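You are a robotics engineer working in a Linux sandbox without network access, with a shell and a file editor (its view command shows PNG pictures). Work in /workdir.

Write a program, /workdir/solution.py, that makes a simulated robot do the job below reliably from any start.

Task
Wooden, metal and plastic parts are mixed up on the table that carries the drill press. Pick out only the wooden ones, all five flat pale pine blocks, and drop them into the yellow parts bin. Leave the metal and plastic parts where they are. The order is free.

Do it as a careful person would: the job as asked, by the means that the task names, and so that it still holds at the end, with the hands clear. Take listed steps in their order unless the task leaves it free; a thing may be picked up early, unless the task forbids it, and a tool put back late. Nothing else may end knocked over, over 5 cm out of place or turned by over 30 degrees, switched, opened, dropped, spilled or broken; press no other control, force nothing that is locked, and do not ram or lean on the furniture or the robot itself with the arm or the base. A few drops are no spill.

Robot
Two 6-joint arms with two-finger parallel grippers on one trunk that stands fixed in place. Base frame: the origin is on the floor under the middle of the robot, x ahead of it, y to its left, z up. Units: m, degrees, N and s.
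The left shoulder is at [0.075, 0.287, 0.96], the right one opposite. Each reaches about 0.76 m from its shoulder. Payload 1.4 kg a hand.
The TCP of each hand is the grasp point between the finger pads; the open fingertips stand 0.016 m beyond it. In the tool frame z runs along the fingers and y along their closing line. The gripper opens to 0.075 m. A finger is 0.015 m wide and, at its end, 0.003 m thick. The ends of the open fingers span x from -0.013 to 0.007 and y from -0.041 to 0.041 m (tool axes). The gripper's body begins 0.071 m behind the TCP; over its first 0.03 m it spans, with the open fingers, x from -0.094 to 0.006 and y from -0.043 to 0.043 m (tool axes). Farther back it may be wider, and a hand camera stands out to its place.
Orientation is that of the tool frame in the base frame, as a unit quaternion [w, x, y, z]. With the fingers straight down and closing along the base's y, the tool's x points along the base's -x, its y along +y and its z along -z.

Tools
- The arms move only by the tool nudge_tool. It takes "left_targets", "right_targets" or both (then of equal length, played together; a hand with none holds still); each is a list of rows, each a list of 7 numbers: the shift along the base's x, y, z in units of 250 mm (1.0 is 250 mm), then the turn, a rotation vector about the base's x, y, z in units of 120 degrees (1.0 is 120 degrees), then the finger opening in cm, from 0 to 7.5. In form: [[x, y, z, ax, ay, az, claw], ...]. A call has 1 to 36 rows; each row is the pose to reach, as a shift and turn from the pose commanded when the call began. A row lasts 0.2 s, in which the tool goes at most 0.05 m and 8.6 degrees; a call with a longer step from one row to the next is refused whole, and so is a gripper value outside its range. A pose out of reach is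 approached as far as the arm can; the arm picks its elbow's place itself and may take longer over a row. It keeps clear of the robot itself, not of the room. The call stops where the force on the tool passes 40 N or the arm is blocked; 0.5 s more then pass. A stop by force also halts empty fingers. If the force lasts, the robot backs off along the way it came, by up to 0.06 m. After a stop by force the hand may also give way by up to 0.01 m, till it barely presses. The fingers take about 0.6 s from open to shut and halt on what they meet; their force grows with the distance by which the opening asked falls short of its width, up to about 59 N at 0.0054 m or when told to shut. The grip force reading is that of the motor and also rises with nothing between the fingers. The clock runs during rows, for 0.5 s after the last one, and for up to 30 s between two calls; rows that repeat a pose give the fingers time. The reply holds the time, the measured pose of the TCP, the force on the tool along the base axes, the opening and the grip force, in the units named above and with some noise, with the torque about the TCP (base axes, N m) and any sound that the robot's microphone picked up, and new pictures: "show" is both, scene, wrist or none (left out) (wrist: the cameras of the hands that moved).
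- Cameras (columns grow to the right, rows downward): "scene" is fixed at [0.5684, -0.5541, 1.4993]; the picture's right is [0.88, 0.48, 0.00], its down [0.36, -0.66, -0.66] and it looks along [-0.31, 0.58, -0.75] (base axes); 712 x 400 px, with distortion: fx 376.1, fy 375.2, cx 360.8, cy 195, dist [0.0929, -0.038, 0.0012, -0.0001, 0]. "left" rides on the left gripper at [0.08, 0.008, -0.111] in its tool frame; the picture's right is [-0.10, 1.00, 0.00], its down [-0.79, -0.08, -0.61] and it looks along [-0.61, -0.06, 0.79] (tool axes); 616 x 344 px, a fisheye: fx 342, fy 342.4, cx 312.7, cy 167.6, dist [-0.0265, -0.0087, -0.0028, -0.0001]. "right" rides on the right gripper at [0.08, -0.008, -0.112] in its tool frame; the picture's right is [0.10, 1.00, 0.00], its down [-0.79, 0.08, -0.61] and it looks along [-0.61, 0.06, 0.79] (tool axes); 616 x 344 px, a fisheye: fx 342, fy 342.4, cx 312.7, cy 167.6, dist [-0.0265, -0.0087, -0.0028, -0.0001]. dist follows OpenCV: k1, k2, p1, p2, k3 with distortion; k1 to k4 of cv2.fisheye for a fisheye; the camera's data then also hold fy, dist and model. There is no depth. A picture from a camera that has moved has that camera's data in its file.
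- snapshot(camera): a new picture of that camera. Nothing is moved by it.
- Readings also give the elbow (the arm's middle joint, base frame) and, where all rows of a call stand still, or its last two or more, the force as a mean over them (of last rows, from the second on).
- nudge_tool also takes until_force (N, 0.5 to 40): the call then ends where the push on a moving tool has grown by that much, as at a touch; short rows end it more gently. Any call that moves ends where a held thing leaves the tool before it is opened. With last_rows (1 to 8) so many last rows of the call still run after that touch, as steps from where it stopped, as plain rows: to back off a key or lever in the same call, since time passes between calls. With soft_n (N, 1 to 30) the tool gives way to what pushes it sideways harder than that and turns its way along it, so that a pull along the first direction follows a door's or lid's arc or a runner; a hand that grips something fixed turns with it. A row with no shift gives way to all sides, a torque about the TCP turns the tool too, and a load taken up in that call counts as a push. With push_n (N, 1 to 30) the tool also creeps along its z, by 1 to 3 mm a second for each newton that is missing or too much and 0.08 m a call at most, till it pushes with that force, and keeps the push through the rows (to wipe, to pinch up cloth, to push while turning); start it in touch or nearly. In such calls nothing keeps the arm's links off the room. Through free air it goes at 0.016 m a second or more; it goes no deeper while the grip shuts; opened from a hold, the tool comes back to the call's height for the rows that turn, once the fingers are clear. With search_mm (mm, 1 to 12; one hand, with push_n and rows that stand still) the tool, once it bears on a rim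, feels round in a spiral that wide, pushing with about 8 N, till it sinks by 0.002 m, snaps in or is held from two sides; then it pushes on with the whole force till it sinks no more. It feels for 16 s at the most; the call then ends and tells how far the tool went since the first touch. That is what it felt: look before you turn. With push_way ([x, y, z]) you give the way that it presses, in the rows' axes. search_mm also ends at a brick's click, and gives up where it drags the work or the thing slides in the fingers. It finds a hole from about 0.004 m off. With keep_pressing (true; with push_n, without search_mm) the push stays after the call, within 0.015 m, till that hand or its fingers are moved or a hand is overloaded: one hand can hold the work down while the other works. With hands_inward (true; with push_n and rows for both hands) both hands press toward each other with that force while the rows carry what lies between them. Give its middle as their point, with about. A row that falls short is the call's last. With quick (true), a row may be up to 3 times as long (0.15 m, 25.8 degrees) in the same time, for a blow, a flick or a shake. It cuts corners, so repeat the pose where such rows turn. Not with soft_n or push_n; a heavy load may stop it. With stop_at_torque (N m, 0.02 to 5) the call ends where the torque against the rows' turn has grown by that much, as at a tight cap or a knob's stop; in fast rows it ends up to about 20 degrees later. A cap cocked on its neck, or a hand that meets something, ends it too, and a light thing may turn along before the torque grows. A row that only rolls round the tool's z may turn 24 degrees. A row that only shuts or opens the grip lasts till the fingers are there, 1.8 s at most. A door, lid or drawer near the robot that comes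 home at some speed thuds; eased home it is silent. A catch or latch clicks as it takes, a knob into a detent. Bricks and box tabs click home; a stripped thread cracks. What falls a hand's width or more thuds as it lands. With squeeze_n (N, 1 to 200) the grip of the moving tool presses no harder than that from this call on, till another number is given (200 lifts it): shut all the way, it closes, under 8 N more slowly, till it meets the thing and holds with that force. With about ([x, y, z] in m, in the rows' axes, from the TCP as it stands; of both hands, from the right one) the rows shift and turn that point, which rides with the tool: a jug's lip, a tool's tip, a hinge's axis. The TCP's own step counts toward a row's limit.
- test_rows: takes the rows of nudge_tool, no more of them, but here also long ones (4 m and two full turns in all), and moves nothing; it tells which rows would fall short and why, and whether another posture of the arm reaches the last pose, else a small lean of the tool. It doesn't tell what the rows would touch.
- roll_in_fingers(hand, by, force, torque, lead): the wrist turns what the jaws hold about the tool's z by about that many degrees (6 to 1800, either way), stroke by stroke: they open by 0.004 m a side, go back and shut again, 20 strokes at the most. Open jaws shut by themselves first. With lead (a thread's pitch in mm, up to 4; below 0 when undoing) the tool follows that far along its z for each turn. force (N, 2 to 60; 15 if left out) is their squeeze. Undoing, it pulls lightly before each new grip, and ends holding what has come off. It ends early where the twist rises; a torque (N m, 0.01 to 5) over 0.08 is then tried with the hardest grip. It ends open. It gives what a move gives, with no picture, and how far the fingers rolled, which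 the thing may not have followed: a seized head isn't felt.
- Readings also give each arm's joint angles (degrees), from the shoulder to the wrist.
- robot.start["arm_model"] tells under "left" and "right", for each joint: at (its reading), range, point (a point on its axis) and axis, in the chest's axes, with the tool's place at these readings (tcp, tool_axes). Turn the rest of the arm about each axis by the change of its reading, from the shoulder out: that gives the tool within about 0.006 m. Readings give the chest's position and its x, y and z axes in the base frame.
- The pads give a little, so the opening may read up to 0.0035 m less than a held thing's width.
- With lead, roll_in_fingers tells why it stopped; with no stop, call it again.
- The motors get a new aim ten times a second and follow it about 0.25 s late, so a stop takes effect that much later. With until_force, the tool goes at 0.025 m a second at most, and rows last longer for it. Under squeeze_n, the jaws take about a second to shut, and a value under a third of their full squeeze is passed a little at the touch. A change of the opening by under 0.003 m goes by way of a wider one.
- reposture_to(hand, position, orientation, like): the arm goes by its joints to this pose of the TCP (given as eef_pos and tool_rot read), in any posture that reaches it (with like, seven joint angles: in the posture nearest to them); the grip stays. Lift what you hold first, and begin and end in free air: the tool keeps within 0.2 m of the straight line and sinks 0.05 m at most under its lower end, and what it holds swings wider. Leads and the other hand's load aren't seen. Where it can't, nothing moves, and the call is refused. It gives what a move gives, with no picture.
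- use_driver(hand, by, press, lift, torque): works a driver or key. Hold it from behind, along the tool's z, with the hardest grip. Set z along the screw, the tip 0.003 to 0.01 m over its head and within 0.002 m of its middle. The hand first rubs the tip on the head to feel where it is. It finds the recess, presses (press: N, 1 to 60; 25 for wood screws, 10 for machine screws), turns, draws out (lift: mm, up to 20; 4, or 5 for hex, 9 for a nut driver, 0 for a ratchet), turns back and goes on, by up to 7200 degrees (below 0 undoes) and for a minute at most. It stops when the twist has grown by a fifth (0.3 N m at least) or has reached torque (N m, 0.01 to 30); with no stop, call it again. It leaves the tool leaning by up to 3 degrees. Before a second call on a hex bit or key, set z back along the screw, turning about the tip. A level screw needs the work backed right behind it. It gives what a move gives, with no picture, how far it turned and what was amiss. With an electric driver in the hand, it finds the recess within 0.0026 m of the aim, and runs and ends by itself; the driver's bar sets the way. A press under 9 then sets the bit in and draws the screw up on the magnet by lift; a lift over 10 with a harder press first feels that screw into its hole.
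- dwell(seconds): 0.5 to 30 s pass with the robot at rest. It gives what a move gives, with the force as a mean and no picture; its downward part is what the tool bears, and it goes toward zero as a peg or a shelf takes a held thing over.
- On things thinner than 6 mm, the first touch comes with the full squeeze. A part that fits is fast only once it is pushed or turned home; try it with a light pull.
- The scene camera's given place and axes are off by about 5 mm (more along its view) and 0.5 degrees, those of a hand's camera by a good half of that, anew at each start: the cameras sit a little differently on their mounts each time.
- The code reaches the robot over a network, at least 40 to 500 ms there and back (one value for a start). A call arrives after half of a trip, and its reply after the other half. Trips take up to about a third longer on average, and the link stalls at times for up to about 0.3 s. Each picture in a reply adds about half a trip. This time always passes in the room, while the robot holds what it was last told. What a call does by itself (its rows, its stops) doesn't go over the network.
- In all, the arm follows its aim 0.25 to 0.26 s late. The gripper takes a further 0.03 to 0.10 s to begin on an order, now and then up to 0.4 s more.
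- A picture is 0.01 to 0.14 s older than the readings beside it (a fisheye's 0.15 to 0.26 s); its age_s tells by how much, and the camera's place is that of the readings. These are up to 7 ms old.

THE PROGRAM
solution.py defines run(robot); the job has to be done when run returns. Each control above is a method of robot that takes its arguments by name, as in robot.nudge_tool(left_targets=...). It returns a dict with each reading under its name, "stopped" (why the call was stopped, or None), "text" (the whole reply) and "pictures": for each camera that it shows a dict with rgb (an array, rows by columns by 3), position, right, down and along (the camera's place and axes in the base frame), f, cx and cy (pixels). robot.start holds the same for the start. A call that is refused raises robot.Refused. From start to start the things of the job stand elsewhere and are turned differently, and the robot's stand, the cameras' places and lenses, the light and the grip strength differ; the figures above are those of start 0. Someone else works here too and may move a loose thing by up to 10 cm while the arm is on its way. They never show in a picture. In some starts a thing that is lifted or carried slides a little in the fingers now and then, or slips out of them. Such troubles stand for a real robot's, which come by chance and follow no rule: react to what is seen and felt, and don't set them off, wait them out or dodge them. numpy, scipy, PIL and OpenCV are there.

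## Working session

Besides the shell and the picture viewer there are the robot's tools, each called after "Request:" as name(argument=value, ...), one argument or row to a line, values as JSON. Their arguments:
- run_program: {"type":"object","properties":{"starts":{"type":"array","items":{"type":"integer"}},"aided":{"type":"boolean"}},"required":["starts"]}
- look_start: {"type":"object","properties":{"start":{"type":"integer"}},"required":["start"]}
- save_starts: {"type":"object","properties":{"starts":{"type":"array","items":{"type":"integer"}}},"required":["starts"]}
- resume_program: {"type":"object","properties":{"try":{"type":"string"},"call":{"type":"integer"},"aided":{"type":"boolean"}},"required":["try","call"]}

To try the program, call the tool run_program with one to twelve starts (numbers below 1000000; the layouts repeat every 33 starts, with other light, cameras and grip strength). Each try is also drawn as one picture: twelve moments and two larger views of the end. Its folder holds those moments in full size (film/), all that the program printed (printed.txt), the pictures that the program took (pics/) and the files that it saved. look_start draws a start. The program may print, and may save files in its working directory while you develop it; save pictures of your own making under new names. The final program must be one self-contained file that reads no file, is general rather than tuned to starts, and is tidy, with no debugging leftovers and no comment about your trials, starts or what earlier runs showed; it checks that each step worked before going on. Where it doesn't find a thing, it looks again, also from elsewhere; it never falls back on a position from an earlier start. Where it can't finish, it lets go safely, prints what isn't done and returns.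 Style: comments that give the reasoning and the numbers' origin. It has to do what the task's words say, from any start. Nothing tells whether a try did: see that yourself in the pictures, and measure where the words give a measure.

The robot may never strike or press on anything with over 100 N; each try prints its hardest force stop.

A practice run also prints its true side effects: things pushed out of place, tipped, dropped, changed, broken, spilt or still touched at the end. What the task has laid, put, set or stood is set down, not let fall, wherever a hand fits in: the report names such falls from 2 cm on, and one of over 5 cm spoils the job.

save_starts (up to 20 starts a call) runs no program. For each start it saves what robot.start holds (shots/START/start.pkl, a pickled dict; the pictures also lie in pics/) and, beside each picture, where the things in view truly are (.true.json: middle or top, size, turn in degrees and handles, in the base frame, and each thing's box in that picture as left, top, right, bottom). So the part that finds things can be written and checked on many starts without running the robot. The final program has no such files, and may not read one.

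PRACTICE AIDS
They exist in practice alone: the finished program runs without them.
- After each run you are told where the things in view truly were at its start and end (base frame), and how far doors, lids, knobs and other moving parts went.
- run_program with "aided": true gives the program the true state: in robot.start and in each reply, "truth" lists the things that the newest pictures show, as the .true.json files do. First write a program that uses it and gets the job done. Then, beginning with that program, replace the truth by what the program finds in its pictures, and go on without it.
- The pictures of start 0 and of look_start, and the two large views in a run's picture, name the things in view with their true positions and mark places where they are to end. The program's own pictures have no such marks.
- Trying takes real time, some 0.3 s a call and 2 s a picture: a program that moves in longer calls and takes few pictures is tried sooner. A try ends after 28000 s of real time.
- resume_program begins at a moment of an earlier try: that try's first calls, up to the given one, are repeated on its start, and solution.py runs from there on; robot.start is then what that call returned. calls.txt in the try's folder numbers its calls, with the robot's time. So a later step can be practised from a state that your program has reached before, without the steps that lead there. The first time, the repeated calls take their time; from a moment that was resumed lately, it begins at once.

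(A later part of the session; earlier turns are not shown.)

```bash
cd /workdir && sed -n 1000,1565p solution.py
```

```text
        angles, frame = self.solve(poses)
        low, high = self.limits.T + offsets
        degrees = np.minimum(angles - low, high - angles).min(axis=-1)
        return np.minimum(frame["spare"], 0.003 * degrees)

    def spheres(self, poses, hand):
        """Middles and radii of spheres that fill the hand, wrist and forearm at each pose."""
        frame = self.solve(poses)[1]
        # Joint 5's motor stands 0.1 m ahead of the wrist; over it sit its bracket and joint 4.
        wrist = np.array([[0.045, 0, 0, 0.040], [0.072, 0, 0, 0.043],
                          [0.045, 0.025, 0.035, 0.025], [0.045, -0.025, 0.035, 0.025],
                          [0, 0.015, self.drop, 0.042], [0, -0.015, self.drop, 0.042]])
        axes = np.stack([frame["ahead"], frame["across"], frame["up"]], axis=-2)
        back = np.arange(0.06, self.fore, 0.06)[:, None]
        centres = np.concatenate([
            apply(poses, hand[:, :3]), frame["wrist"][..., None, :] + wrist[:, :3] @ axes,
            frame["knuckle"][..., None, :] - back * frame["forearm"][..., None, :]], axis=-2)
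        return centres, np.r_[hand[:, 3], wrist[:, 3], [0.04] * len(back)]


def lowest_point(poses, hand):
    return (apply(poses, hand[:, :3])[..., 2] - hand[:, 3]).min(axis=-1)


def squared_up(held):
    """The pose, in the tool frame, that a block takes as the pads shut on it."""
    across = held[:3, np.abs(held[1, :3]).argmax()]
    return moved(held, np.r_[0, -held[1, 3], 0, np.degrees(np.cross(across, across.round()))])


def shortfall(value, wanted):
    """A cost that is 0 where the value is as wanted, and 1 where it is down to zero."""
    return np.maximum(0, 1 - value / wanted) ** 2


class Setback(Exception):
    """A step did not work; the job goes on from what is seen next."""


class ReadingError:
    """How a hand's true pose differs from the one that is read.

    Most of it comes from a fixed offset in each joint, and from the shift by which
    the first look has misplaced the whole table. Both are found by least squares
    over all looks. What the last look leaves over is trusted near that look only.
    """
    AT_FIRST = spreads(0.006, 0.006, 3, 3)       # as the robot's description gives it
    LEFT_OVER = spreads(0.004, 0.004, 0.8, 0.8)  # from sag and play, which no offset explains
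    OFFSETS = np.repeat([3, 0.008], [6, 3])      # the spreads of the joints' offsets and the shift

    def __init__(self, linkage, pose):
        self.linkage, self.sums = linkage, np.c_[np.diag(self.OFFSETS ** -2), np.zeros(9)]
        self.learn(pose, pose, self.AT_FIRST)

    def jacobian(self, read):
        return np.c_[self.linkage.jacobian(read), np.eye(6, 3)]

    def learn(self, read, true, spread):
        error, jacobian = difference(true, read), self.jacobian(read)
        self.sums += jacobian.T / spread ** 2 @ np.c_[jacobian, error]
        self.covariance = np.linalg.inv(self.sums[:, :-1])
        self.offsets = self.covariance @ self.sums[:, -1]
        self.last, self.remainder = read, error - jacobian @ self.offsets

    def nearness(self, read):
        return np.exp(-length(difference(read, self.last) / np.repeat([0.15, 60], 3)) ** 2)

    def at(self, read):
        return self.jacobian(read) @ self.offsets + self.nearness(read) * self.remainder

    def spread(self, read):
        jacobian = self.jacobian(read)
        return np.sqrt(np.diag(jacobian @ self.covariance @ jacobian.T)
                       + (1 - 0.8 * self.nearness(read)) * self.LEFT_OVER ** 2)


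class Arm:
    """One arm with its camera. Poses are true ones, as far as the pictures tell."""

    def __init__(self, robot, side):
        self.robot, self.side, self.reply = robot, side, robot.start
        self.linkage = Linkage(robot.start["arm_model"][side],
                               np.array(robot.start["chest position"]))
        self.error = ReadingError(self.linkage, self.read_pose)
        self.command, self.opening = self.read_pose, FULL_OPENING
        self.held = None  # the held block's pose in the tool frame
        picture = robot.start["pictures"][side]
        self.tint = table_tint(picture["rgb"])
        self.given_mount = np.linalg.inv(self.read_pose) @ camera_pose(picture)
        self.mount, self.mount_support = self.given_mount, 0

    @property
    def read_pose(self):
        pose = shift(*self.reply[self.side + "_eef_pos"])
        w, x, y, z = self.reply[self.side + "_tool_rot"]
        pose[:3, :3] = Rotation.from_quat([x, y, z, w]).as_matrix()
        return pose

    @property
    def pose(self):
        return moved(self.read_pose, self.error.at(self.read_pose))

    @property
    def lead(self):
        return difference(self.command, self.read_pose)

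    @property
    def width(self):
        return self.reply[self.side + "_width"]

    @property
    def hand(self):
        return hand_spheres(max(self.width, self.opening), self.held)

    def as_read(self, pose):
        return moved(pose, -self.error.at(moved(pose, -self.error.at(pose))))

    def reach_left(self, poses):
        return self.linkage.reach_left(poses, self.error.offsets[:6])

    def room_left(self, poses, boxes, hand):
        """The least gap between the boxes and the arm at each pose."""
        centres, radii = self.linkage.spheres(poses, hand)
        return (distance_to_boxes(centres, boxes) - radii).min(axis=-1)

    def box(self, pose):
        """A box round hand, wrist and forearm at this pose, for the other arm to keep out of."""
        centres, radii = self.linkage.spheres(pose, self.hand)
        low, high = (centres.T - radii).min(axis=1), (centres.T + radii).max(axis=1)
        return box_between(np.eye(4), low, high)

    def view(self, picture=None, cover=None):
        """A view through the hand's camera, taken now unless the picture is given.

        The cover is a thing that may stand between the camera and the held block.
        """
        if picture is None:
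            picture = self.robot.snapshot(camera=self.side)["pictures"][self.side]
        if self.width > FULL_OPENING - 0.0006:
            self.calibrate(picture)
        view = View(picture, self.tint, self.pose, self.error.spread(self.read_pose),
                    self.mount, self.width)
        if self.held is not None:
            self.follow_held(view, cover)
            view.hidden |= grown(view.silhouette(apply(view.pose @ self.held, BLOCK.corners)), 12)
        return view

    def follow_held(self, view, cover):
        """See how the block sits in the fingers.

        If that place is not all wood, it may have swung round between the pads. This is
        believed where a third of its outline bears it out, net of what is not wood there.
        """
        def swung(angle):
            pose = shift(*PAD) @ turn(y=angle) @ shift(*-PAD) @ self.held
            block = fitted([view], Thing(BLOCK, pose, IN_FINGERS), 0.012)[1]
            colours = view.cues["wood"][shrunk(view.silhouette(block.corners()), 2) & ~view.hidden]
            bare = np.mean(np.r_[colours, 0] < WOOD_COLOUR / 2)  # half, as the hand shades it
            return support([view], block, strict=False) - bare, bare, block.pose

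        corners = apply(view.pose @ self.held, BLOCK.corners)
        covered = cover is not None and cover.crossed(view.eye, corners).any()
        view.pose = np.eye(4)  # the block is fitted in the tool frame
        _, bare, held = swung(0)
        if bare > 0.15 and not covered:
            score, _, pose = max(map(swung, range(-100, 101, 10)), key=first)
            held = pose if score > 1 / 3 else held
        self.held, view.pose = held, view.prior

    def calibrate(self, picture):
        """Find how the camera sits on the hand (about 3 mm off) from the fingers' outline."""
        view = View(picture, self.tint, self.given_mount, spreads(0.003, 0.003, 0.3, 0.3))
        fingers = Thing(FingerOutline(), np.eye(4), spreads())
        fit([view], [fingers], 0.007, move_views=True)
        if (score := support([view], fingers)) > self.mount_support:
            self.mount, self.mount_support = view.pose, score

    def learn(self, view, things):
        """Take the hand's true pose from a fitted view; the more it shows, the more it counts."""
        shown = np.clip(sum(support([view], thing, things) for thing in things), 0.01, 1)
        self.error.learn(self.read_pose, view.pose, self.error.LEFT_OVER / np.sqrt(shown))

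    def send(self, commands):
        """Play commanded poses, one a row. Raises Setback where the arm is held up."""
        for done in range(0, len(commands), ROWS_A_CALL):
            part = commands[done:done + ROWS_A_CALL]
            rows = [[*(difference(pose, self.command) / ROW_UNITS).tolist(),
                     100 * float(self.opening)] for pose in part]
            try:
                self.reply = self.robot.nudge_tool(**{self.side + "_targets": rows})
            except self.robot.Refused as refusal:
                raise Setback(str(refusal)) from refusal
            self.command = part[-1]
            if self.reply["stopped"]:
                self.command = self.read_pose
                raise Setback(self.reply["stopped"])

    def move(self, *poses, step=0.03, keep_lead=False):
        """Go through the poses in straight lines, by step and 7 degrees a row at most.

        Friction leaves the tool some millimetres behind its command. With
        keep_lead that lead stays, which makes a short move onward exact.
        """
        corners = [moved(self.as_read(pose), keep_lead * self.lead) for pose in poses]
        commands = []
        for start, end in itertools.pairwise(map(tool_numbers, [self.command] + corners)):
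            change = end - start
            rows = int(max(length(change[:3]) / step, np.abs(change[3:]).sum() / 7)) + 1
            # The repeated last row keeps the lagging arm from cutting the corner.
            commands += [*tool_poses(np.linspace(start, end, rows + 1)[1:]), tool_poses(end)]
        self.send(commands)
        if length(self.lead[:3]) > MOST_LEAD:
            self.move(self.pose)
            raise Setback("the hand is held up")

    def settle(self, pose):
        """Work off what friction leaves of the way to the pose."""
        for _ in range(4):
            if near(pose, self.pose, 0.004, 2):
                return
            error = difference(pose, self.pose)
            if length(self.lead[:3] + error[:3]) > MOST_LEAD:
                raise Setback("the hand is held up short of its aim")
            self.send([moved(self.command, np.clip(0.9 * error, -4, 4))])

    def lower(self, pose, step):
        """Go down to the pose in steps, steering at each. Gives the height that is left.

        Friction holds the tool up to 11 mm over its command. If it stays higher and no
        longer follows, it has met something, on which it then presses with under 10 N.
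        """
        start = self.pose
        count = int(abs(start[2, 3] - pose[2, 3]) / step) + 1
        for done in range(1, count + 1):
            lag = max(0, -self.lead[2])
            self.move(moved(start, done / count * difference(pose, start)), keep_lead=True)
            if -self.lead[2] > (np.clip(lag + 0.005, 0.012, 0.02) if done > 1 else 0.02):
                break
        return self.pose[2, 3] - pose[2, 3]

    def press(self, pose):
        """Go on down onto what lies at the pose, till the tool no longer follows (some 5 N)."""
        for _ in range(6):
            height = self.pose[2, 3]
            self.send([raised(self.command, -0.007)])
            if self.pose[2, 3] < pose[2, 3] - 0.8 * BLOCK_SIZE[2]:
                break
            if height - self.pose[2, 3] < 0.0015:
                return
        raise Setback("the fingertips have missed a block")

    def drag(self, way):
        """Go this level way slowly, steering five times, and keep pressing down as before."""
        start = self.pose
        for share in (0.25, 0.5, 0.75, 1, 1):
            aim = shift(*share * way, self.pose[2, 3] - start[2, 3]) @ start
            self.move(aim, step=0.006, keep_lead=True)

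    def set_fingers(self, opening):
        self.opening = min(opening, FULL_OPENING)
        self.send([self.command] * 2)

    def let_go(self, away):
        """Open by a little, which needs no room, and fully only at the pose away."""
        if not self.holds_block():
            raise Setback("a block has slipped out")
        self.held = None
        self.set_fingers(self.width + LET_GO)
        self.move(away, step=0.02)
        self.set_fingers(FULL_OPENING)

    def holds_block(self):
        """Whether the shut jaws are a block's width or thickness apart; the pads give 3.5 mm."""
        return self.opening == 0 and np.abs(self.width - BLOCK_SIZE[1:]).min() < 0.006


# ------------------------------------------------------------------- planning

TIP_CLEARANCE = 0.002  # over the table, in a grip
HOVER = 0.036          # over a grip: the fingertips then clear the block by 19 mm
SLIDE_LOSS = 0.014     # how much less a slid block moves than the yielding arm reads
STACK_PLACES = (-0.053, 0.046)  # along the bin, from its middle: two blocks end to end
DECK = box_between(np.eye(4), (-0.2, -0.45, 0), (0.19, 0.45, 0.87))  # the robot's own
BARRED = 1000          # the least cost of a path that cannot be taken
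# For the left hand, mirrored for the right: x, y, height over the table, yaw and pitch.
# None reaches farther out than the hands do at the start, so they are safe before the press
# is seen, and all leave each joint 14 degrees or more for its offset.
REST = (0.27, 0.41, 0.28, 0, -12)
LOOKOUTS = [(0.33, 0.20, 0.28, -25, -28), (0.26, 0.12, 0.26, 0, 0), (0.28, 0.30, 0.27, -50, -5),
            (0.26, 0.00, 0.27, -20, -10), (0.27, 0.27, 0.26, 0, 0)]


def station(arm, numbers, table):
    x, y, height, yaw, pitch = numbers
    side = np.sign(arm.linkage.root[1])
    return tool_poses([x, side * y, table + height, side * yaw, 0, pitch])


def over(poses, by=HOVER):
    """The tool poses drawn up in the fingers' own plane, so they pass what is between them."""
    closing, poses = poses[..., :3, 1], poses.copy()
    poses[..., :3, 3] += by * unit([0, 0, 1] - closing[..., 2:] * closing)
    return poses


def clear_of(height, poses, hand):
    """The tool poses lifted, where need be, till nothing of the hand is under this height."""
    return raised(poses, np.maximum(0, height - lowest_point(poses, hand)))


def combinations(*values):
    """One array for each argument; together they hold every combination of the values."""
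    return np.array(list(itertools.product(*values))).T


def poses_with(point, places, yaw, roll, pitch):
    """Tool poses at these angles that bring a point of the tool frame to the places."""
    poses = tool_poses(np.column_stack(np.broadcast_arrays(0, 0, 0, yaw, roll, pitch)))
    poses[:, :3, 3] = places - poses[:, :3, :3] @ point
    return poses


def cheapest(options, costs):
    """The least cost and its option. The cost is infinite if none will do."""
    if len(costs) == 0:
        return np.inf, None
    return np.min(costs), options[np.argmin(costs)]


class Planner:
    """Chooses poses and paths for one arm by trying many against the workplace.

    A pose that costs under 1 is an easy one; from 2 on it is tight.
    """

    def __init__(self, arm, other_arm, place):
        self.arm, self.other_arm, self.place = arm, other_arm, place
        self.failures = []  # tool poses at which a step has failed

    def costs(self, stages, hand, without=None):
        """For each option, what its tightest stage lacks in reach and room.

        Poses are kept 20 mm clear of things and 40 mm inside the arm's reach if that
        can be had. With under 3 and 8 mm, about the arm's error, they are ruled out.
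        A first stage like one that has failed costs more, so another way is tried.
        """
        stages = np.array(stages)
        reach = self.arm.reach_left(stages).min(axis=0)
        resting_arm = self.other_arm.box(station(self.other_arm, REST, self.place.table))
        boxes = self.place.boxes(without) + [DECK, resting_arm]
        room = np.zeros(len(reach))
        room[reach > 0.008] = self.arm.room_left(stages[:, reach > 0.008], boxes, hand).min(axis=0)
        costs = 2 * shortfall(reach, 0.04) + 2 * shortfall(room, 0.02)
        for failed in self.failures:
            same_way = stages[0, :, :3, 0] @ failed[:3, 0] > np.cos(np.radians(14))
            costs += same_way & (apart(stages[0], failed) < 0.03)
        return np.where(room > 0.003, costs, np.inf)

    def grip(self, pose, without, thorough=True):
        """Cost and pose of the best grip across the width or thickness of a block at pose.

        The hand may lean sideways by 7 degrees to get away from something; the
        higher fingertip then still covers 9 mm of a flat block's side. Best is a
        level grip at the middle, with the 12 degrees of pitch that suit the bin.
        """
        hand = hand_spheres(FULL_OPENING)
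        choices = ((24, 12, 0, -12, -24, -36), (-0.022, 0, 0.022), (-7, 0, 7)) if thorough else (
            (0, -12, -24, -36), (0,), (0,))
        side, pitch, offset, lean = combinations((-1, 1), *choices)
        x, y, z = np.outer(min(pose[:3, 1], pose[:3, 2], key=lambda axis: abs(axis[2])), side)
        poses = poses_with(PAD, pose[:3, 3] + np.outer(offset, pose[:3, 0]),
                           np.degrees(np.arctan2(-x, y)), np.degrees(np.arcsin(z)) + lean, pitch)
        poses = clear_of(self.place.table + TIP_CLEARANCE, poses, hand)
        costs = self.costs([poses, over(poses)], hand, without)
        costs[Thing(BLOCK, pose, None).depth(apply(poses, PAD[None])[:, 0]) < 0.002] = np.inf
        costs += ((pitch + 12) / 45) ** 2 + (offset / 0.03) ** 2 + abs(lean) / 20
        return cheapest(poses, costs)

    def lookout(self, pose):
        """A pose over and behind this one, from where the camera sees its surroundings."""
        up, back, inward = combinations((0.10, 0.075, 0.05), (0.02, 0), (0, 0.03, 0.06, 0.09))
        poses = pose @ [shift(x, 0, -z) for x, z in zip(back, up)]
        poses[:, 2, 3] = pose[2, 3] + up
        poses[:, :2, 3] += np.outer(inward, unit(self.arm.linkage.root[:2] - pose[:2, 3]))
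        costs = self.costs(np.linspace(poses, over(pose), 4, endpoint=False), self.arm.hand)
        cost, best = cheapest(poses, costs + 5 * (inward - up - back))
        return best if cost < np.inf else over(pose)

    def overlook(self, pose):
        """A pose from where the camera looks steeply down on the table at and around this place."""
        spot = np.r_[pose[:2, 3], self.place.table]
        x, y, z, yaw, pitch = combinations(np.linspace(-0.18, 0.06, 7), np.linspace(-0.08, 0.08, 5),
                                           (0.14, 0.18), (-40, 0, 40), (-10, 5, 20))
        poses = poses_with(np.zeros(3), spot + np.c_[x, y, z], yaw, 0, pitch)
        cameras = poses @ self.arm.mount
        sight = unit(spot - cameras[:, :3, 3])
        # The fingers hide the picture's lower half, so the spot belongs 10 degrees over its middle.
        aim = cameras[:, :3, :3] @ turn(x=10)[:3, 2]
        costs = 30 * length(sight - aim) ** 2 + 4 * length(sight[:, :2]) ** 2 + (yaw / 100) ** 2
        cost, best = cheapest(poses, costs + self.costs([poses], self.arm.hand))
        return best if cost < np.inf else self.arm.pose

    def swung_down(self, poses):
        """Points 15 mm over where the end of a block that is held off its middle may swing to.

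        Kept the usual 25 mm over the rim, they leave a block that hangs down 10 mm.
        """
        held = self.arm.held
        off = 0 if held is None else abs((PAD - held[:3, 3]) @ held[:3, 0])
        hang = off + BLOCK_SIZE[0] / 2 - 0.015 if off > 0.012 else 0
        return apply(raised(poses, -hang), PAD + np.outer((-0.5, 0.5), [0, self.arm.width, 0]))

    def over_rim(self, poses):
        """The poses lifted till hand and block clear the rim by 25 mm, and drawn off the walls."""
        clear = self.place.table + BIN_SIZE[2] + 0.025
        poses = clear_of(clear, poses, self.arm.hand)
        poses = raised(poses, np.maximum(0, clear - self.swung_down(poses)[..., 2].min(axis=-1)))
        poses[..., :2, 3] += 0.3 * (self.place.bin.pose[:2, 3] - poses[..., :2, 3])
        return poses

    def release(self, heights):
        """Cost, pose and stack for letting the held block go in the bin.

        The block is let go under the rim and as low as the hand fits in. The lower
        stack is preferred, and else the one away from the low lip.
        """
        held, bin_pose = self.arm.held, self.place.bin.pose
        stack, inward, yaw, pitch, gap = combinations(
            (0, 1), (0, 0.008, 0.02, 0.035), (-12, 0, 12, 168, 180, 192),
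            np.arange(-42, 26, 6), (0.005, 0.014, 0.026, 0.04))
        stack = stack.astype(int)
        along, height = np.take(STACK_PLACES, stack), np.take(heights, stack)
        places = bin_pose[:3, 3] + np.outer(along - np.sign(along) * inward, bin_pose[:3, 0])
        poses = poses_with(held[:3, 3], places, heading(bin_pose) + yaw, 0, pitch)
        hand = hand_spheres(self.arm.width + LET_GO, held)
        floor = self.place.table + BIN_FLOOR
        poses = raised(poses, floor + np.minimum(height + gap, 0.07) - lowest_point(poses, hand))
        fall = (poses @ held)[:, 2, 3] - floor - height - BLOCK_SIZE[2] / 2
        costs = self.costs(np.linspace(poses, self.over_rim(poses), 3), hand, self.place.bin)
        costs += (fall / 0.04) ** 2 + inward / 0.008 + 3 * height / BLOCK_SIZE[2] + 1.5 * stack
        costs += 0.5 * (poses[:, :3, 1] @ self.arm.pose[:3, 1] < -0.8)  # for turning right round
        return *cheapest(poses, costs), stack[np.argmin(costs)]

    def hand_over(self, taker):
        """Cost and pose for laying the held block where the taker's arm can grip it best."""
        place, start = self.place, self.arm.pose @ self.arm.held
        spots = np.array([shift(x, y, place.table + BLOCK_SIZE[2] / 2 + 0.001)
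                          for x, y in table_grid(0.02).reshape(-1, 2)])
        spots = spots[place.inside_table(spots) > 0.035]  # over half a block's width
        spots = (spots[:, None] @ [turn(z=yaw) for yaw in range(0, 360, 20)]).reshape(-1, 4, 4)
        gaps = distance_to_boxes(apply(spots, BLOCK_CORE), place.boxes()).min(axis=1)
        spots = spots[gaps > 0.012]
        poses = spots @ np.linalg.inv(self.arm.held)
        costs = self.costs([poses, over(poses)], hand_spheres(FULL_OPENING, self.arm.held))
        costs += length(spots[:, :2, 0] - start[:2, 0]) ** 2 / 6
        costs += 2 * apart(spots, start) + shortfall(place.inside_table(spots), 0.07)
        best = np.inf, None
        for i in np.argsort(costs):
            if costs[i] < best[0]:
                cost = costs[i] + 2 * min(3, taker.grip(spots[i], None, thorough=False)[0])
                best = min(best, (cost, poses[i]), key=first)
        return best

    def touches(self, block):
        """The 40 best poses with the shut fingertips on the block's top, and their costs.

        Only the pads at the very fingertips hold the wood better than the table
        does, so the hand leans by 15 degrees at most, either way.
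        """
        # Spots on the face that is uppermost, at least 17 mm from its edges or else midway.
        spans = [{-half, 0, half} for half in np.maximum(0, BLOCK_SIZE / 2 - 0.017)]
        up = np.abs(block.pose[2, :3]).argmax()
        spans[up] = [np.sign(block.pose[2, up]) * BLOCK_SIZE[up] / 2]
        *spots, yaw, lean, pitch = combinations(*spans, range(-160, 161, 20), *[(-15, 0, 15)] * 2)
        places = apply(block.pose, np.transpose(spots))
        poses = poses_with([0, 0, FINGERTIP], places, yaw, lean, pitch)
        costs = self.costs([poses, over(poses)], hand_spheres(0), block)
        costs += (pitch / 40) ** 2 + (lean / 30) ** 2 + (yaw / 300) ** 2
        costs += 7 * np.abs(np.delete(spots, up, 0)).sum(0)  # drawn off its middle, it turns
        best = np.argsort(costs)[:40]
        return poses[best], costs[best]

    def slide(self, block, grip_cost):
        """Cost, pose on the block's top and way for sliding it to where it can be gripped.

        On its way it must pass other things by 2 mm, or at least get no nearer to them.
        """
        place, hand = self.place, hand_spheres(0)
        poses, costs = self.touches(block)
        best = np.inf, None, None
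        for distance, angle in itertools.product((0.02, 0.035, 0.05, 0.07), range(0, 360, 30)):
            way = distance * turn(z=heading(block.pose) + angle)[:2, 0]
            farthest = shift(*way + SLIDE_LOSS / 2 * unit(way)) @ block.pose
            track = apply(np.linspace(block.pose, farthest, 6), BLOCK_CORE)
            gaps = distance_to_boxes(track, place.boxes(block)).min(axis=1)
            if gaps.min() > min(gaps[0] - 0.001, 0.007) and place.inside_table(farthest) > 0.025:
                cost, pose = cheapest(poses, costs + self.costs([shift(*way) @ poses], hand, block))
                cost += 10 * distance + shortfall(gaps[-1], 0.02)
                if cost < best[0]:
                    cost += grip_cost(shift(*way) @ block.pose, block)
                    best = min(best, (cost, pose, way), key=first)
        return best

    def fall_risk(self, poses):
        """How much harm it would do if the held block slipped out at these tool poses.

        It is safest low over the bare table, away from things and from the table's edge.
        """
        blocks, place = poses @ self.arm.held, self.place
        height, to_edge = blocks[..., 2, 3] - place.table, place.inside_table(blocks)
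        gap = distance_to_boxes(raised(blocks, -height)[..., :3, 3], place.boxes(place.bin))
        return 30 * height * (1 + 2 * shortfall(gap, 0.05) + 4 * shortfall(to_edge, 0.04))

    def route_costs(self, routes):
        """The cost of each route, a list of tool numbers: its length, more so where it is tight."""
        arm = self.arm
        poses = tool_poses(np.linspace(routes[:, :-1], routes[:, 1:], 12, axis=2))
        boxes = self.place.boxes() + [DECK, self.other_arm.box(self.other_arm.pose),
                                      box_between(np.eye(4), (0, -1, 0), (1, 1, self.place.table))]
        to_bin = distance_to_boxes(self.swung_down(poses), [(self.place.bin.pose, BIN_SIZE)])
        room = np.minimum(arm.room_left(poses, boxes, arm.hand), to_bin.min(axis=-1))
        # To fall a little short of a pose does no harm; to touch something does.
        rate, costs, margins = 1, 0, [(room, 0), (arm.reach_left(poses), -0.01)]
        if arm.held is not None:
            # The rising arm trails by 12 mm and the block may slide down by as much, so the
            # bin's walls count as that much higher, as far as there is room for it.
            walls = [box_between(raised(self.place.bin.pose, 0.024), *ends) for ends in BIN_WALLS]
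            margins.append((arm.room_left(poses, walls, arm.hand), -1))
            rate = 1 + self.fall_risk(poses)
        for margin, bound in margins:
            rate = rate + 30 * shortfall(margin, 0.025)
            # A hand that stands in a tight spot must be allowed to leave it.
            least, needed = margin.min(axis=(1, 2)), min(margin[0, 0, 0] - 0.002, bound)
            costs += shortfall(least, 0.02) + (least < needed) * BARRED * (1 + needed - least)
        legs = length(np.diff(routes, axis=1) * np.repeat([1, 0.002], 3))  # a degree counts 2 mm
        return costs + np.sum(legs * rate.mean(axis=2), axis=1)

    def path(self, goal):
        """Poses that lead to the goal.

        The best of the plain routes (up and in toward the robot, across, down)
        is bettered by ever smaller random changes to its three corners.
        """
        height, lean, *inward = combinations(self.place.table + np.array([0, 0.08, 0.13, 0.18]),
                                             (0, -20), (0, 0.04, 0.1), (0, 0.04, 0.1))
        ends = [tool_numbers(self.arm.pose), tool_numbers(goal)]
        routes = np.tile(np.repeat(ends, (3, 2), axis=0), (len(height), 1, 1))
        bends = routes[:, 1::2]
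        bends[..., 2] = np.maximum(bends[..., 2], height[:, None])
        bends[..., 5] += lean[:, None]
        homeward = unit(self.arm.linkage.root[:2] - bends[..., :2])
        bends[..., :2] += np.transpose(inward)[..., None] * homeward
        routes[:, 2] = bends.mean(axis=1)
        cost, route = cheapest(routes, self.route_costs(routes))
        chance = np.random.default_rng(0)
        for scale in np.geomspace(1, 0.3, 10 if cost > 1 else 0):
            changes = chance.normal(size=(40, 3, 6)) * (chance.random((40, 3, 6)) < 0.25)
            changes *= [0.03, 0.03, 0.03, 30, 0, 15]
            routes = route + scale * np.pad(changes, [(1, 0), (1, 1), (0, 0)])
            cost, route = cheapest(routes, self.route_costs(routes))
        if cost > BARRED:
            raise Setback("there is no free path")
        return tool_poses(route[1:][np.r_[length(np.diff(route, axis=0))[:3] > 1e-6, True]])


# -------------------------------------------------------------------- the job
```

Request:
run_program(
  starts=[20,21,22,23,24,25,26,27,28,29,30,31],
)

```text
start 20: the program ran to its end; ended at 305 s after 207 calls; force stops 0; side effects: none; picture: runs/026_start20/film.png
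truly, at the start (base frame, m): pine blank middle [0.303, -0.227, 0.709], turned -84.0 degrees; parts bin middle [0.39, 0.185, 0.745], turned 90.0 degrees; pine blank middle [0.314, 0.049, 0.709], turned -6.0 degrees; pine blank middle [0.35, -0.075, 0.709], turned 85.0 degrees; pine blank middle [0.463, -0.239, 0.709], turned 155.0 degrees; pine blank middle [0.456, -0.04, 0.709], turned -4.0 degrees; sprocket middle [0.28, -0.125, 0.707], turned 90.0 degrees; battery connector middle [0.28, -0.025, 0.708], turned 90.0 degrees; wheel hub middle [0.57, -0.205, 0.709], turned 90.0 degrees; drill bit middle [0.65, -0.04, 1.209], turned to 0.0 degrees (shut 0.0, open 360.0)
truly, at the end (base frame, m): pine blank middle [0.334, 0.184, 0.751], turned 4.0 degrees; parts bin middle [0.39, 0.185, 0.745], turned 90.0 degrees; pine blank middle [0.431, 0.182, 0.713], turned 0.0 degrees; pine blank middle [0.439, 0.188, 0.732], turned -180.0 degrees; drill press plug middle [0.34, 0.555, 0.772], turned 0.0 degrees; drill press cord middle [0.479, 0.405, 0.706]; sprocket middle [0.28, -0.125, 0.707], turned 90.0 degrees; belt sander plug middle [0.58, 0.555, 0.772], turned 0.0 degrees
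truly, parts that move: drill bit turns from 0 (shut) to 360 (open) degrees: 0 at the start, 0 to 0 on the way, 0 at the end
Done: all five blocks are in the bin.

start 21: the program ran to its end; ended at 423 s after 295 calls; force stops 0; side effects: none; picture: runs/026_start21/film.png
truly, at the start (base frame, m): pine blank middle [0.4, -0.229, 0.709], turned 90.0 degrees; parts bin middle [0.453, 0.194, 0.745], turned -83.0 degrees; pine blank middle [0.4, -0.029, 0.709], turned 93.0 degrees; pine blank middle [0.4, -0.129, 0.709], turned 85.0 degrees; pine blank middle [0.485, -0.21, 0.709], turned -99.0 degrees; pine blank middle [0.486, -0.008, 0.709], turned -78.0 degrees; sprocket middle [0.33, -0.179, 0.707], turned 90.0 degrees; battery connector middle [0.33, -0.079, 0.708], turned 90.0 degrees; wheel hub middle [0.62, -0.259, 0.709], turned 90.0 degrees
truly, at the end (base frame, m): pine blank middle [0.499, 0.2, 0.751], turned -174.0 degrees; parts bin middle [0.453, 0.194, 0.745], turned -83.0 degrees; pine blank middle [0.502, 0.201, 0.713], turned -172.0 degrees; pine blank middle [0.505, 0.201, 0.732], turned -173.0 degrees; pine blank middle [0.404, 0.19, 0.732], turned 7.0 degrees; pine blank middle [0.413, 0.189, 0.713], turned 8.0 degrees; drill press plug middle [0.39, 0.555, 0.772], turned 0.0 degrees; sprocket middle [0.33, -0.179, 0.707], turned 90.0 degrees; drill press cord middle [0.529, 0.405, 0.706]; battery connector middle [0.33, -0.079, 0.708], turned 90.0 degrees; belt sander plug middle [0.63, 0.555, 0.772], turned 0.0 degrees
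Setback: a block is no longer where it was.
Setback: stopped in row 1 (left hand): the held thing left the tool; the commanded pose is now the measured one.
Done: all five blocks are in the bin.

start 22: the program ran to its end; ended at 438 s after 282 calls; force stops 0; side effects: none; picture: runs/026_start22/film.png
truly, at the start (base frame, m): pine blank middle [0.429, -0.244, 0.709], turned -149.0 degrees; parts bin middle [0.478, 0.18, 0.745], turned 104.0 degrees; pine blank middle [0.467, 0.0, 0.709], turned 93.0 degrees; pine blank middle [0.467, -0.1, 0.709], turned 85.0 degrees; pine blank middle [0.56, -0.24, 0.709], turned 25.0 degrees; pine blank middle [0.546, -0.042, 0.709], turned 88.0 degrees; sprocket middle [0.397, -0.15, 0.707], turned 90.0 degrees; battery connector middle [0.397, -0.05, 0.708], turned 90.0 degrees
truly, at the end (base frame, m): pine blank middle [0.519, 0.191, 0.732], turned -165.0 degrees; parts bin middle [0.478, 0.18, 0.745], turned 104.0 degrees; pine blank middle [0.428, 0.168, 0.751], turned 15.0 degrees; pine blank middle [0.43, 0.167, 0.732], turned -166.0 degrees; drill press plug middle [0.44, 0.555, 0.772], turned 0.0 degrees; sprocket middle [0.397, -0.15, 0.707], turned 90.0 degrees; drill press cord middle [0.579, 0.405, 0.706]
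truly, parts that move: vacuum cleaner power button slides from 0 (shut) to 2 (open) mm: -0 at the start, -0 to -0 on the way, -0 at the end
Done: all five blocks are in the bin.

start 23: the program ran to its end; ended at 446 s after 283 calls; force stops 0; side effects: none; picture: runs/026_start23/film.png
truly, at the start (base frame, m): pine blank middle [0.45, -0.227, 0.709], turned 90.0 degrees; parts bin middle [0.49, 0.133, 0.745], turned 90.0 degrees; pine blank middle [0.448, 0.008, 0.709], turned 163.0 degrees; pine blank middle [0.469, -0.118, 0.709], turned -99.0 degrees; pine blank middle [0.568, -0.238, 0.709], turned -84.0 degrees; pine blank middle [0.574, -0.029, 0.709], turned 127.0 degrees; sprocket middle [0.38, -0.177, 0.707], turned 90.0 degrees; battery connector middle [0.38, -0.077, 0.708], turned 90.0 degrees; wheel hub middle [0.67, -0.257, 0.709], turned 90.0 degrees
truly, at the end (base frame, m): pine blank middle [0.438, 0.136, 0.732], turned -180.0 degrees; parts bin middle [0.49, 0.133, 0.745], turned 90.0 degrees; pine blank middle [0.436, 0.138, 0.713], turned -180.0 degrees; pine blank middle [0.529, 0.133, 0.713], turned 1.0 degrees; pine blank middle [0.534, 0.135, 0.732], turned 0.0 degrees; pine blank middle [0.44, 0.135, 0.751], turned 179.0 degrees; drill press plug middle [0.44, 0.555, 0.772], turned 0.0 degrees; sprocket middle [0.38, -0.177, 0.707], turned 90.0 degrees; drill press cord middle [0.579, 0.405, 0.706]; battery connector middle [0.38, -0.077, 0.708], turned 90.0 degrees
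truly, parts that move: vacuum cleaner power button slides from 0 (shut) to 2 (open) mm: -0 at the start, -0 to -0 on the way, -0 at the end; drill bit turns from 0 (shut) to 360 (open) degrees: 0 at the start, 0 to 0 on the way, 0 at the end
Done: all five blocks are in the bin.

start 24: the program ran to its end; ended at 363 s after 244 calls; force stops 0; side effects: none; picture: runs/026_start24/film.png
truly, at the start (base frame, m): pine blank middle [0.35, -0.2, 0.709], turned 90.0 degrees; parts bin middle [0.39, 0.16, 0.745], turned 90.0 degrees; pine blank middle [0.356, 0.031, 0.709], turned -91.0 degrees; pine blank middle [0.35, -0.1, 0.709], turned 85.0 degrees; pine blank middle [0.447, -0.208, 0.709], turned -157.0 degrees; pine blank middle [0.446, -0.049, 0.709], turned 83.0 degrees; sprocket middle [0.28, -0.15, 0.707], turned 90.0 degrees; battery connector middle [0.28, -0.05, 0.708], turned 90.0 degrees; wheel hub middle [0.57, -0.23, 0.709], turned 90.0 degrees; drill bit middle [0.65, -0.04, 1.209], turned to 0.0 degrees (shut 0.0, open 360.0)
truly, at the end (base frame, m): pine blank middle [0.333, 0.159, 0.751], turned -176.0 degrees; parts bin middle [0.39, 0.16, 0.745], turned 90.0 degrees; pine blank middle [0.339, 0.156, 0.713], turned -2.0 degrees; pine blank middle [0.341, 0.159, 0.732], turned 179.0 degrees; pine blank middle [0.434, 0.157, 0.732], turned 179.0 degrees; pine blank middle [0.431, 0.157, 0.713], turned -180.0 degrees; drill press plug middle [0.34, 0.555, 0.772], turned 0.0 degrees; drill press cord middle [0.479, 0.405, 0.706]; sprocket middle [0.28, -0.15, 0.707], turned 90.0 degrees; belt sander plug middle [0.58, 0.555, 0.772], turned 0.0 degrees; wheel hub middle [0.57, -0.23, 0.709], turned 90.0 degrees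; battery connector middle [0.28, -0.05, 0.708], turned 90.0 degrees
truly, parts that move: drill bit turns from 0 (shut) to 360 (open) degrees: 0 at the start, 0 to 0 on the way, 0 at the end
Setback: a block is no longer where it was.
Done: all five blocks are in the bin.

start 25: the program ran to its end; ended at 427 s after 272 calls; force stops 0; side effects: none; picture: runs/026_start25/film.png
truly, at the start (base frame, m): pine blank middle [0.371, -0.241, 0.709], turned 58.0 degrees; parts bin middle [0.331, 0.16, 0.745], turned -87.0 degrees; pine blank middle [0.35, 0.017, 0.709], turned 93.0 degrees; pine blank middle [0.35, -0.083, 0.709], turned 85.0 degrees; pine blank middle [0.481, -0.164, 0.709], turned -90.0 degrees; pine blank middle [0.454, -0.018, 0.709], turned 42.0 degrees; battery connector middle [0.28, -0.033, 0.708], turned 90.0 degrees; sprocket middle [0.28, -0.133, 0.707], turned 90.0 degrees; wheel hub middle [0.57, -0.213, 0.709], turned 90.0 degrees; drill bit middle [0.65, -0.04, 1.209], turned to 0.0 degrees (shut 0.0, open 360.0); drill press cord middle [0.479, 0.405, 0.706]
truly, at the end (base frame, m): pine blank middle [0.29, 0.156, 0.732], turned -176.0 degrees; parts bin middle [0.331, 0.16, 0.745], turned -87.0 degrees; pine blank middle [0.386, 0.164, 0.713], turned 178.0 degrees; pine blank middle [0.381, 0.165, 0.732], turned -176.0 degrees; pine blank middle [0.379, 0.164, 0.751], turned 4.0 degrees; pine blank middle [0.292, 0.156, 0.713], turned -177.0 degrees; drill press plug middle [0.34, 0.555, 0.772], turned 0.0 degrees; drill press cord middle [0.479, 0.405, 0.706]; sprocket middle [0.28, -0.133, 0.707], turned 90.0 degrees; belt sander plug middle [0.58, 0.555, 0.772], turned 0.0 degrees
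truly, parts that move: drill bit turns from 0 (shut) to 360 (open) degrees: 0 at the start, 0 to 0 on the way, 0 at the end
Setback: a block is no longer where it was.
Done: all five blocks are in the bin.

start 26: the program ran to its end; ended at 497 s after 332 calls; force stops 0; side effects: none; picture: runs/026_start26/film.png
truly, at the start (base frame, m): pine blank middle [0.45, -0.268, 0.709], turned 90.0 degrees; parts bin middle [0.447, 0.09, 0.745], turned -83.0 degrees; pine blank middle [0.45, -0.068, 0.709], turned 93.0 degrees; pine blank middle [0.45, -0.168, 0.709], turned 85.0 degrees; pine blank middle [0.568, -0.29, 0.709], turned -144.0 degrees; pine blank middle [0.572, -0.078, 0.709], turned -115.0 degrees; sprocket middle [0.38, -0.218, 0.707], turned 90.0 degrees; battery connector middle [0.38, -0.118, 0.708], turned 90.0 degrees
truly, at the end (base frame, m): pine blank middle [0.402, 0.087, 0.732], turned 8.0 degrees; parts bin middle [0.447, 0.09, 0.745], turned -83.0 degrees; pine blank middle [0.503, 0.094, 0.732], turned 6.0 degrees; pine blank middle [0.503, 0.096, 0.751], turned -173.0 degrees; pine blank middle [0.409, 0.086, 0.713], turned 9.0 degrees; drill press plug middle [0.44, 0.505, 0.772], turned 0.0 degrees; sprocket middle [0.38, -0.218, 0.707], turned 90.0 degrees; drill press cord middle [0.579, 0.355, 0.706]; battery connector middle [0.38, -0.118, 0.708], turned 90.0 degrees; vacuum cleaner power button middle [-0.065, -0.53, 0.72], slid to -0.0 (shut 0.0, open 0.002)
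truly, parts that move: vacuum cleaner power button slides from 0 (shut) to 2 (open) mm: -0 at the start, -0 to -0 on the way, -0 at the end
Setback: a block is no longer where it was.
Setback: stopped in row 14 (right hand): the held thing left the tool; the commanded pose is now the measured one.
Done: all five blocks are in the bin.

start 27: the program ran to its end; ended at 550 s after 386 calls; force stops 0; side effects: none; picture: runs/026_start27/film.png
truly, at the start (base frame, m): pine blank middle [0.322, -0.247, 0.709], turned 166.0 degrees; parts bin middle [0.367, 0.153, 0.745], turned -79.0 degrees; pine blank middle [0.364, -0.009, 0.709], turned -2.0 degrees; pine blank middle [0.385, -0.112, 0.709], turned -89.0 degrees; pine blank middle [0.471, -0.191, 0.709], turned -104.0 degrees; pine blank middle [0.476, -0.034, 0.709], turned -1.0 degrees; sprocket middle [0.28, -0.174, 0.707], turned 90.0 degrees; battery connector middle [0.28, -0.074, 0.708], turned 90.0 degrees; wheel hub middle [0.57, -0.254, 0.709], turned 90.0 degrees; drill bit middle [0.65, -0.04, 1.209], turned to 0.0 degrees (shut 0.0, open 360.0)
truly, at the end (base frame, m): pine blank middle [0.435, 0.131, 0.751], turned -176.0 degrees; parts bin middle [0.378, 0.126, 0.745], turned -83.0 degrees; pine blank middle [0.342, 0.122, 0.713], turned 7.0 degrees; pine blank middle [0.436, 0.126, 0.713], turned 16.0 degrees; pine blank middle [0.332, 0.122, 0.732], turned 6.0 degrees; pine blank middle [0.438, 0.132, 0.732], turned 7.0 degrees; drill press plug middle [0.34, 0.555, 0.772], turned 0.0 degrees; drill press cord middle [0.479, 0.405, 0.706]; sprocket middle [0.28, -0.174, 0.707], turned 90.0 degrees; belt sander plug middle [0.58, 0.555, 0.772], turned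 0.0 degrees; battery connector middle [0.28, -0.074, 0.708], turned 90.0 degrees; wheel hub middle [0.57, -0.254, 0.709], turned 90.0 degrees
truly, parts that move: drill bit turns from 0 (shut) to 360 (open) degrees: 0 at the start, 0 to 0 on the way, 0 at the end
Setback: stopped in row 4 (left hand): the held thing left the tool; the commanded pose is now the measured one.
Setback: stopped in row 1 (left hand): the held thing left the tool; the commanded pose is now the measured one.
Setback: stopped in row 11 (left hand): the held thing left the tool; the commanded pose is now the measured one.
Setback: stopped in row 11 (left hand): the held thing left the tool; the commanded pose is now the measured one.
Done: all five blocks are in the bin.

start 28: the program ran to its end; ended at 371 s after 270 calls; force stops 0; side effects: none; picture: runs/026_start28/film.png
truly, at the start (base frame, m): pine blank middle [0.385, -0.301, 0.709], turned -177.0 degrees; parts bin middle [0.44, 0.137, 0.745], turned 90.0 degrees; pine blank middle [0.4, -0.023, 0.709], turned 93.0 degrees; pine blank middle [0.4, -0.123, 0.709], turned 85.0 degrees; pine blank middle [0.524, -0.186, 0.709], turned 150.0 degrees; pine blank middle [0.503, -0.029, 0.709], turned 84.0 degrees; sprocket middle [0.33, -0.173, 0.707], turned 90.0 degrees; battery connector middle [0.33, -0.073, 0.708], turned 90.0 degrees; wheel hub middle [0.62, -0.253, 0.709], turned 90.0 degrees
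truly, at the end (base frame, m): pine blank middle [0.389, 0.138, 0.751], turned -180.0 degrees; parts bin middle [0.44, 0.137, 0.745], turned 90.0 degrees; pine blank middle [0.39, 0.136, 0.713], turned 179.0 degrees; pine blank middle [0.481, 0.138, 0.713], turned 179.0 degrees; pine blank middle [0.489, 0.133, 0.732], turned 180.0 degrees; pine blank middle [0.391, 0.136, 0.732], turned 0.0 degrees; drill press plug middle [0.39, 0.505, 0.772], turned 0.0 degrees; sprocket middle [0.33, -0.173, 0.707], turned 90.0 degrees; drill press cord middle [0.529, 0.355, 0.706]; belt sander plug middle [0.63, 0.505, 0.772], turned 0.0 degrees; battery connector middle [0.33, -0.073, 0.708], turned 90.0 degrees
truly, parts that move: drill bit turns from 0 (shut) to 360 (open) degrees: 0 at the start, 0 to 0 on the way, 0 at the end
Done: all five blocks are in the bin.

start 29: the program ran to its end; ended at 516 s after 356 calls; force stops 0; side effects: none; picture: runs/026_start29/film.png
truly, at the start (base frame, m): pine blank middle [0.4, -0.227, 0.709], turned 90.0 degrees; parts bin middle [0.385, 0.125, 0.745], turned 80.0 degrees; pine blank middle [0.4, -0.027, 0.709], turned 93.0 degrees; pine blank middle [0.4, -0.127, 0.709], turned 85.0 degrees; pine blank middle [0.501, -0.24, 0.709], turned -159.0 degrees; pine blank middle [0.522, -0.12, 0.709], turned 107.0 degrees; sprocket middle [0.33, -0.177, 0.707], turned 90.0 degrees; battery connector middle [0.33, -0.077, 0.708], turned 90.0 degrees; wheel hub middle [0.62, -0.257, 0.709], turned 90.0 degrees
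truly, at the end (base frame, m): pine blank middle [0.326, 0.129, 0.751], turned 170.0 degrees; parts bin middle [0.385, 0.125, 0.745], turned 80.0 degrees; pine blank middle [0.428, 0.118, 0.723], turned 170.0 degrees; pine blank middle [0.436, 0.117, 0.741], turned 170.0 degrees; pine blank middle [0.338, 0.137, 0.732], turned 170.0 degrees; drill press plug middle [0.39, 0.555, 0.772], turned 0.0 degrees; sprocket middle [0.33, -0.177, 0.707], turned 90.0 degrees; drill press cord middle [0.529, 0.405, 0.706]; battery connector middle [0.33, -0.077, 0.708], turned 90.0 degrees; belt sander plug middle [0.63, 0.555, 0.772], turned 0.0 degrees
Setback: a block is no longer where it was.
Setback: stopped in row 1 (left hand): the held thing left the tool; the commanded pose is now the measured one.
Setback: stopped in row 8 (left hand): the held thing left the tool; the commanded pose is now the measured one.
Done: all five blocks are in the bin.

start 30: the program ran to its end; ended at 473 s after 284 calls; force stops 0; side effects: none; picture: runs/026_start30/film.png
truly, at the start (base frame, m): pine blank middle [0.423, -0.235, 0.709], turned 142.0 degrees; parts bin middle [0.514, 0.187, 0.745], turned 90.0 degrees; pine blank middle [0.463, 0.057, 0.709], turned -166.0 degrees; pine blank middle [0.45, -0.069, 0.709], turned 85.0 degrees; pine blank middle [0.547, -0.212, 0.709], turned 114.0 degrees; pine blank middle [0.578, -0.004, 0.709], turned -58.0 degrees; sprocket middle [0.38, -0.119, 0.707], turned 90.0 degrees; battery connector middle [0.38, -0.019, 0.708], turned 90.0 degrees; wheel hub middle [0.67, -0.199, 0.709], turned 90.0 degrees
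truly, at the end (base frame, m): pine blank middle [0.463, 0.187, 0.751], turned 180.0 degrees; parts bin middle [0.514, 0.187, 0.745], turned 90.0 degrees; pine blank middle [0.559, 0.186, 0.732], turned 0.0 degrees; drill press plug middle [0.44, 0.555, 0.772], turned 0.0 degrees; sprocket middle [0.38, -0.119, 0.707], turned 90.0 degrees; drill press cord middle [0.579, 0.405, 0.706]; vacuum cleaner power button middle [-0.065, -0.48, 0.72], slid to -0.0 (shut 0.0, open 0.002)
truly, parts that move: vacuum cleaner power button slides from 0 (shut) to 2 (open) mm: -0 at the start, -0 to -0 on the way, -0 at the end; drill bit turns from 0 (shut) to 360 (open) degrees: 0 at the start, 0 to 0 on the way, 0 at the end
Done: all five blocks are in the bin.

start 31: the program ran to its end; ended at 474 s after 290 calls; force stops 0; side effects: none; picture: runs/026_start31/film.png
truly, at the start (base frame, m): pine blank middle [0.428, -0.218, 0.709], turned -72.0 degrees; parts bin middle [0.49, 0.185, 0.745], turned 90.0 degrees; pine blank middle [0.45, 0.025, 0.709], turned 93.0 degrees; pine blank middle [0.45, -0.075, 0.709], turned 85.0 degrees; pine blank middle [0.561, -0.15, 0.709], turned 129.0 degrees; pine blank middle [0.546, 0.047, 0.709], turned 10.0 degrees; sprocket middle [0.38, -0.125, 0.707], turned 90.0 degrees; battery connector middle [0.38, -0.025, 0.708], turned 90.0 degrees
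truly, at the end (base frame, m): pine blank middle [0.43, 0.186, 0.751], turned -2.0 degrees; parts bin middle [0.49, 0.185, 0.745], turned 90.0 degrees; pine blank middle [0.531, 0.184, 0.713], turned -178.0 degrees; pine blank middle [0.44, 0.185, 0.732], turned -179.0 degrees; pine blank middle [0.531, 0.185, 0.732], turned 179.0 degrees; pine blank middle [0.436, 0.187, 0.713], turned 0.0 degrees; drill press plug middle [0.44, 0.555, 0.772], turned 0.0 degrees; sprocket middle [0.38, -0.125, 0.707], turned 90.0 degrees; drill press cord middle [0.579, 0.405, 0.706]
truly, parts that move: vacuum cleaner power button slides from 0 (shut) to 2 (open) mm: -0 at the start, -0 to -0 on the way, -0 at the end
Setback: stopped in row 4 (left hand): the held thing left the tool; the commanded pose is now the measured one.
Setback: a block is no longer where it was.
Done: all five blocks are in the bin.
```

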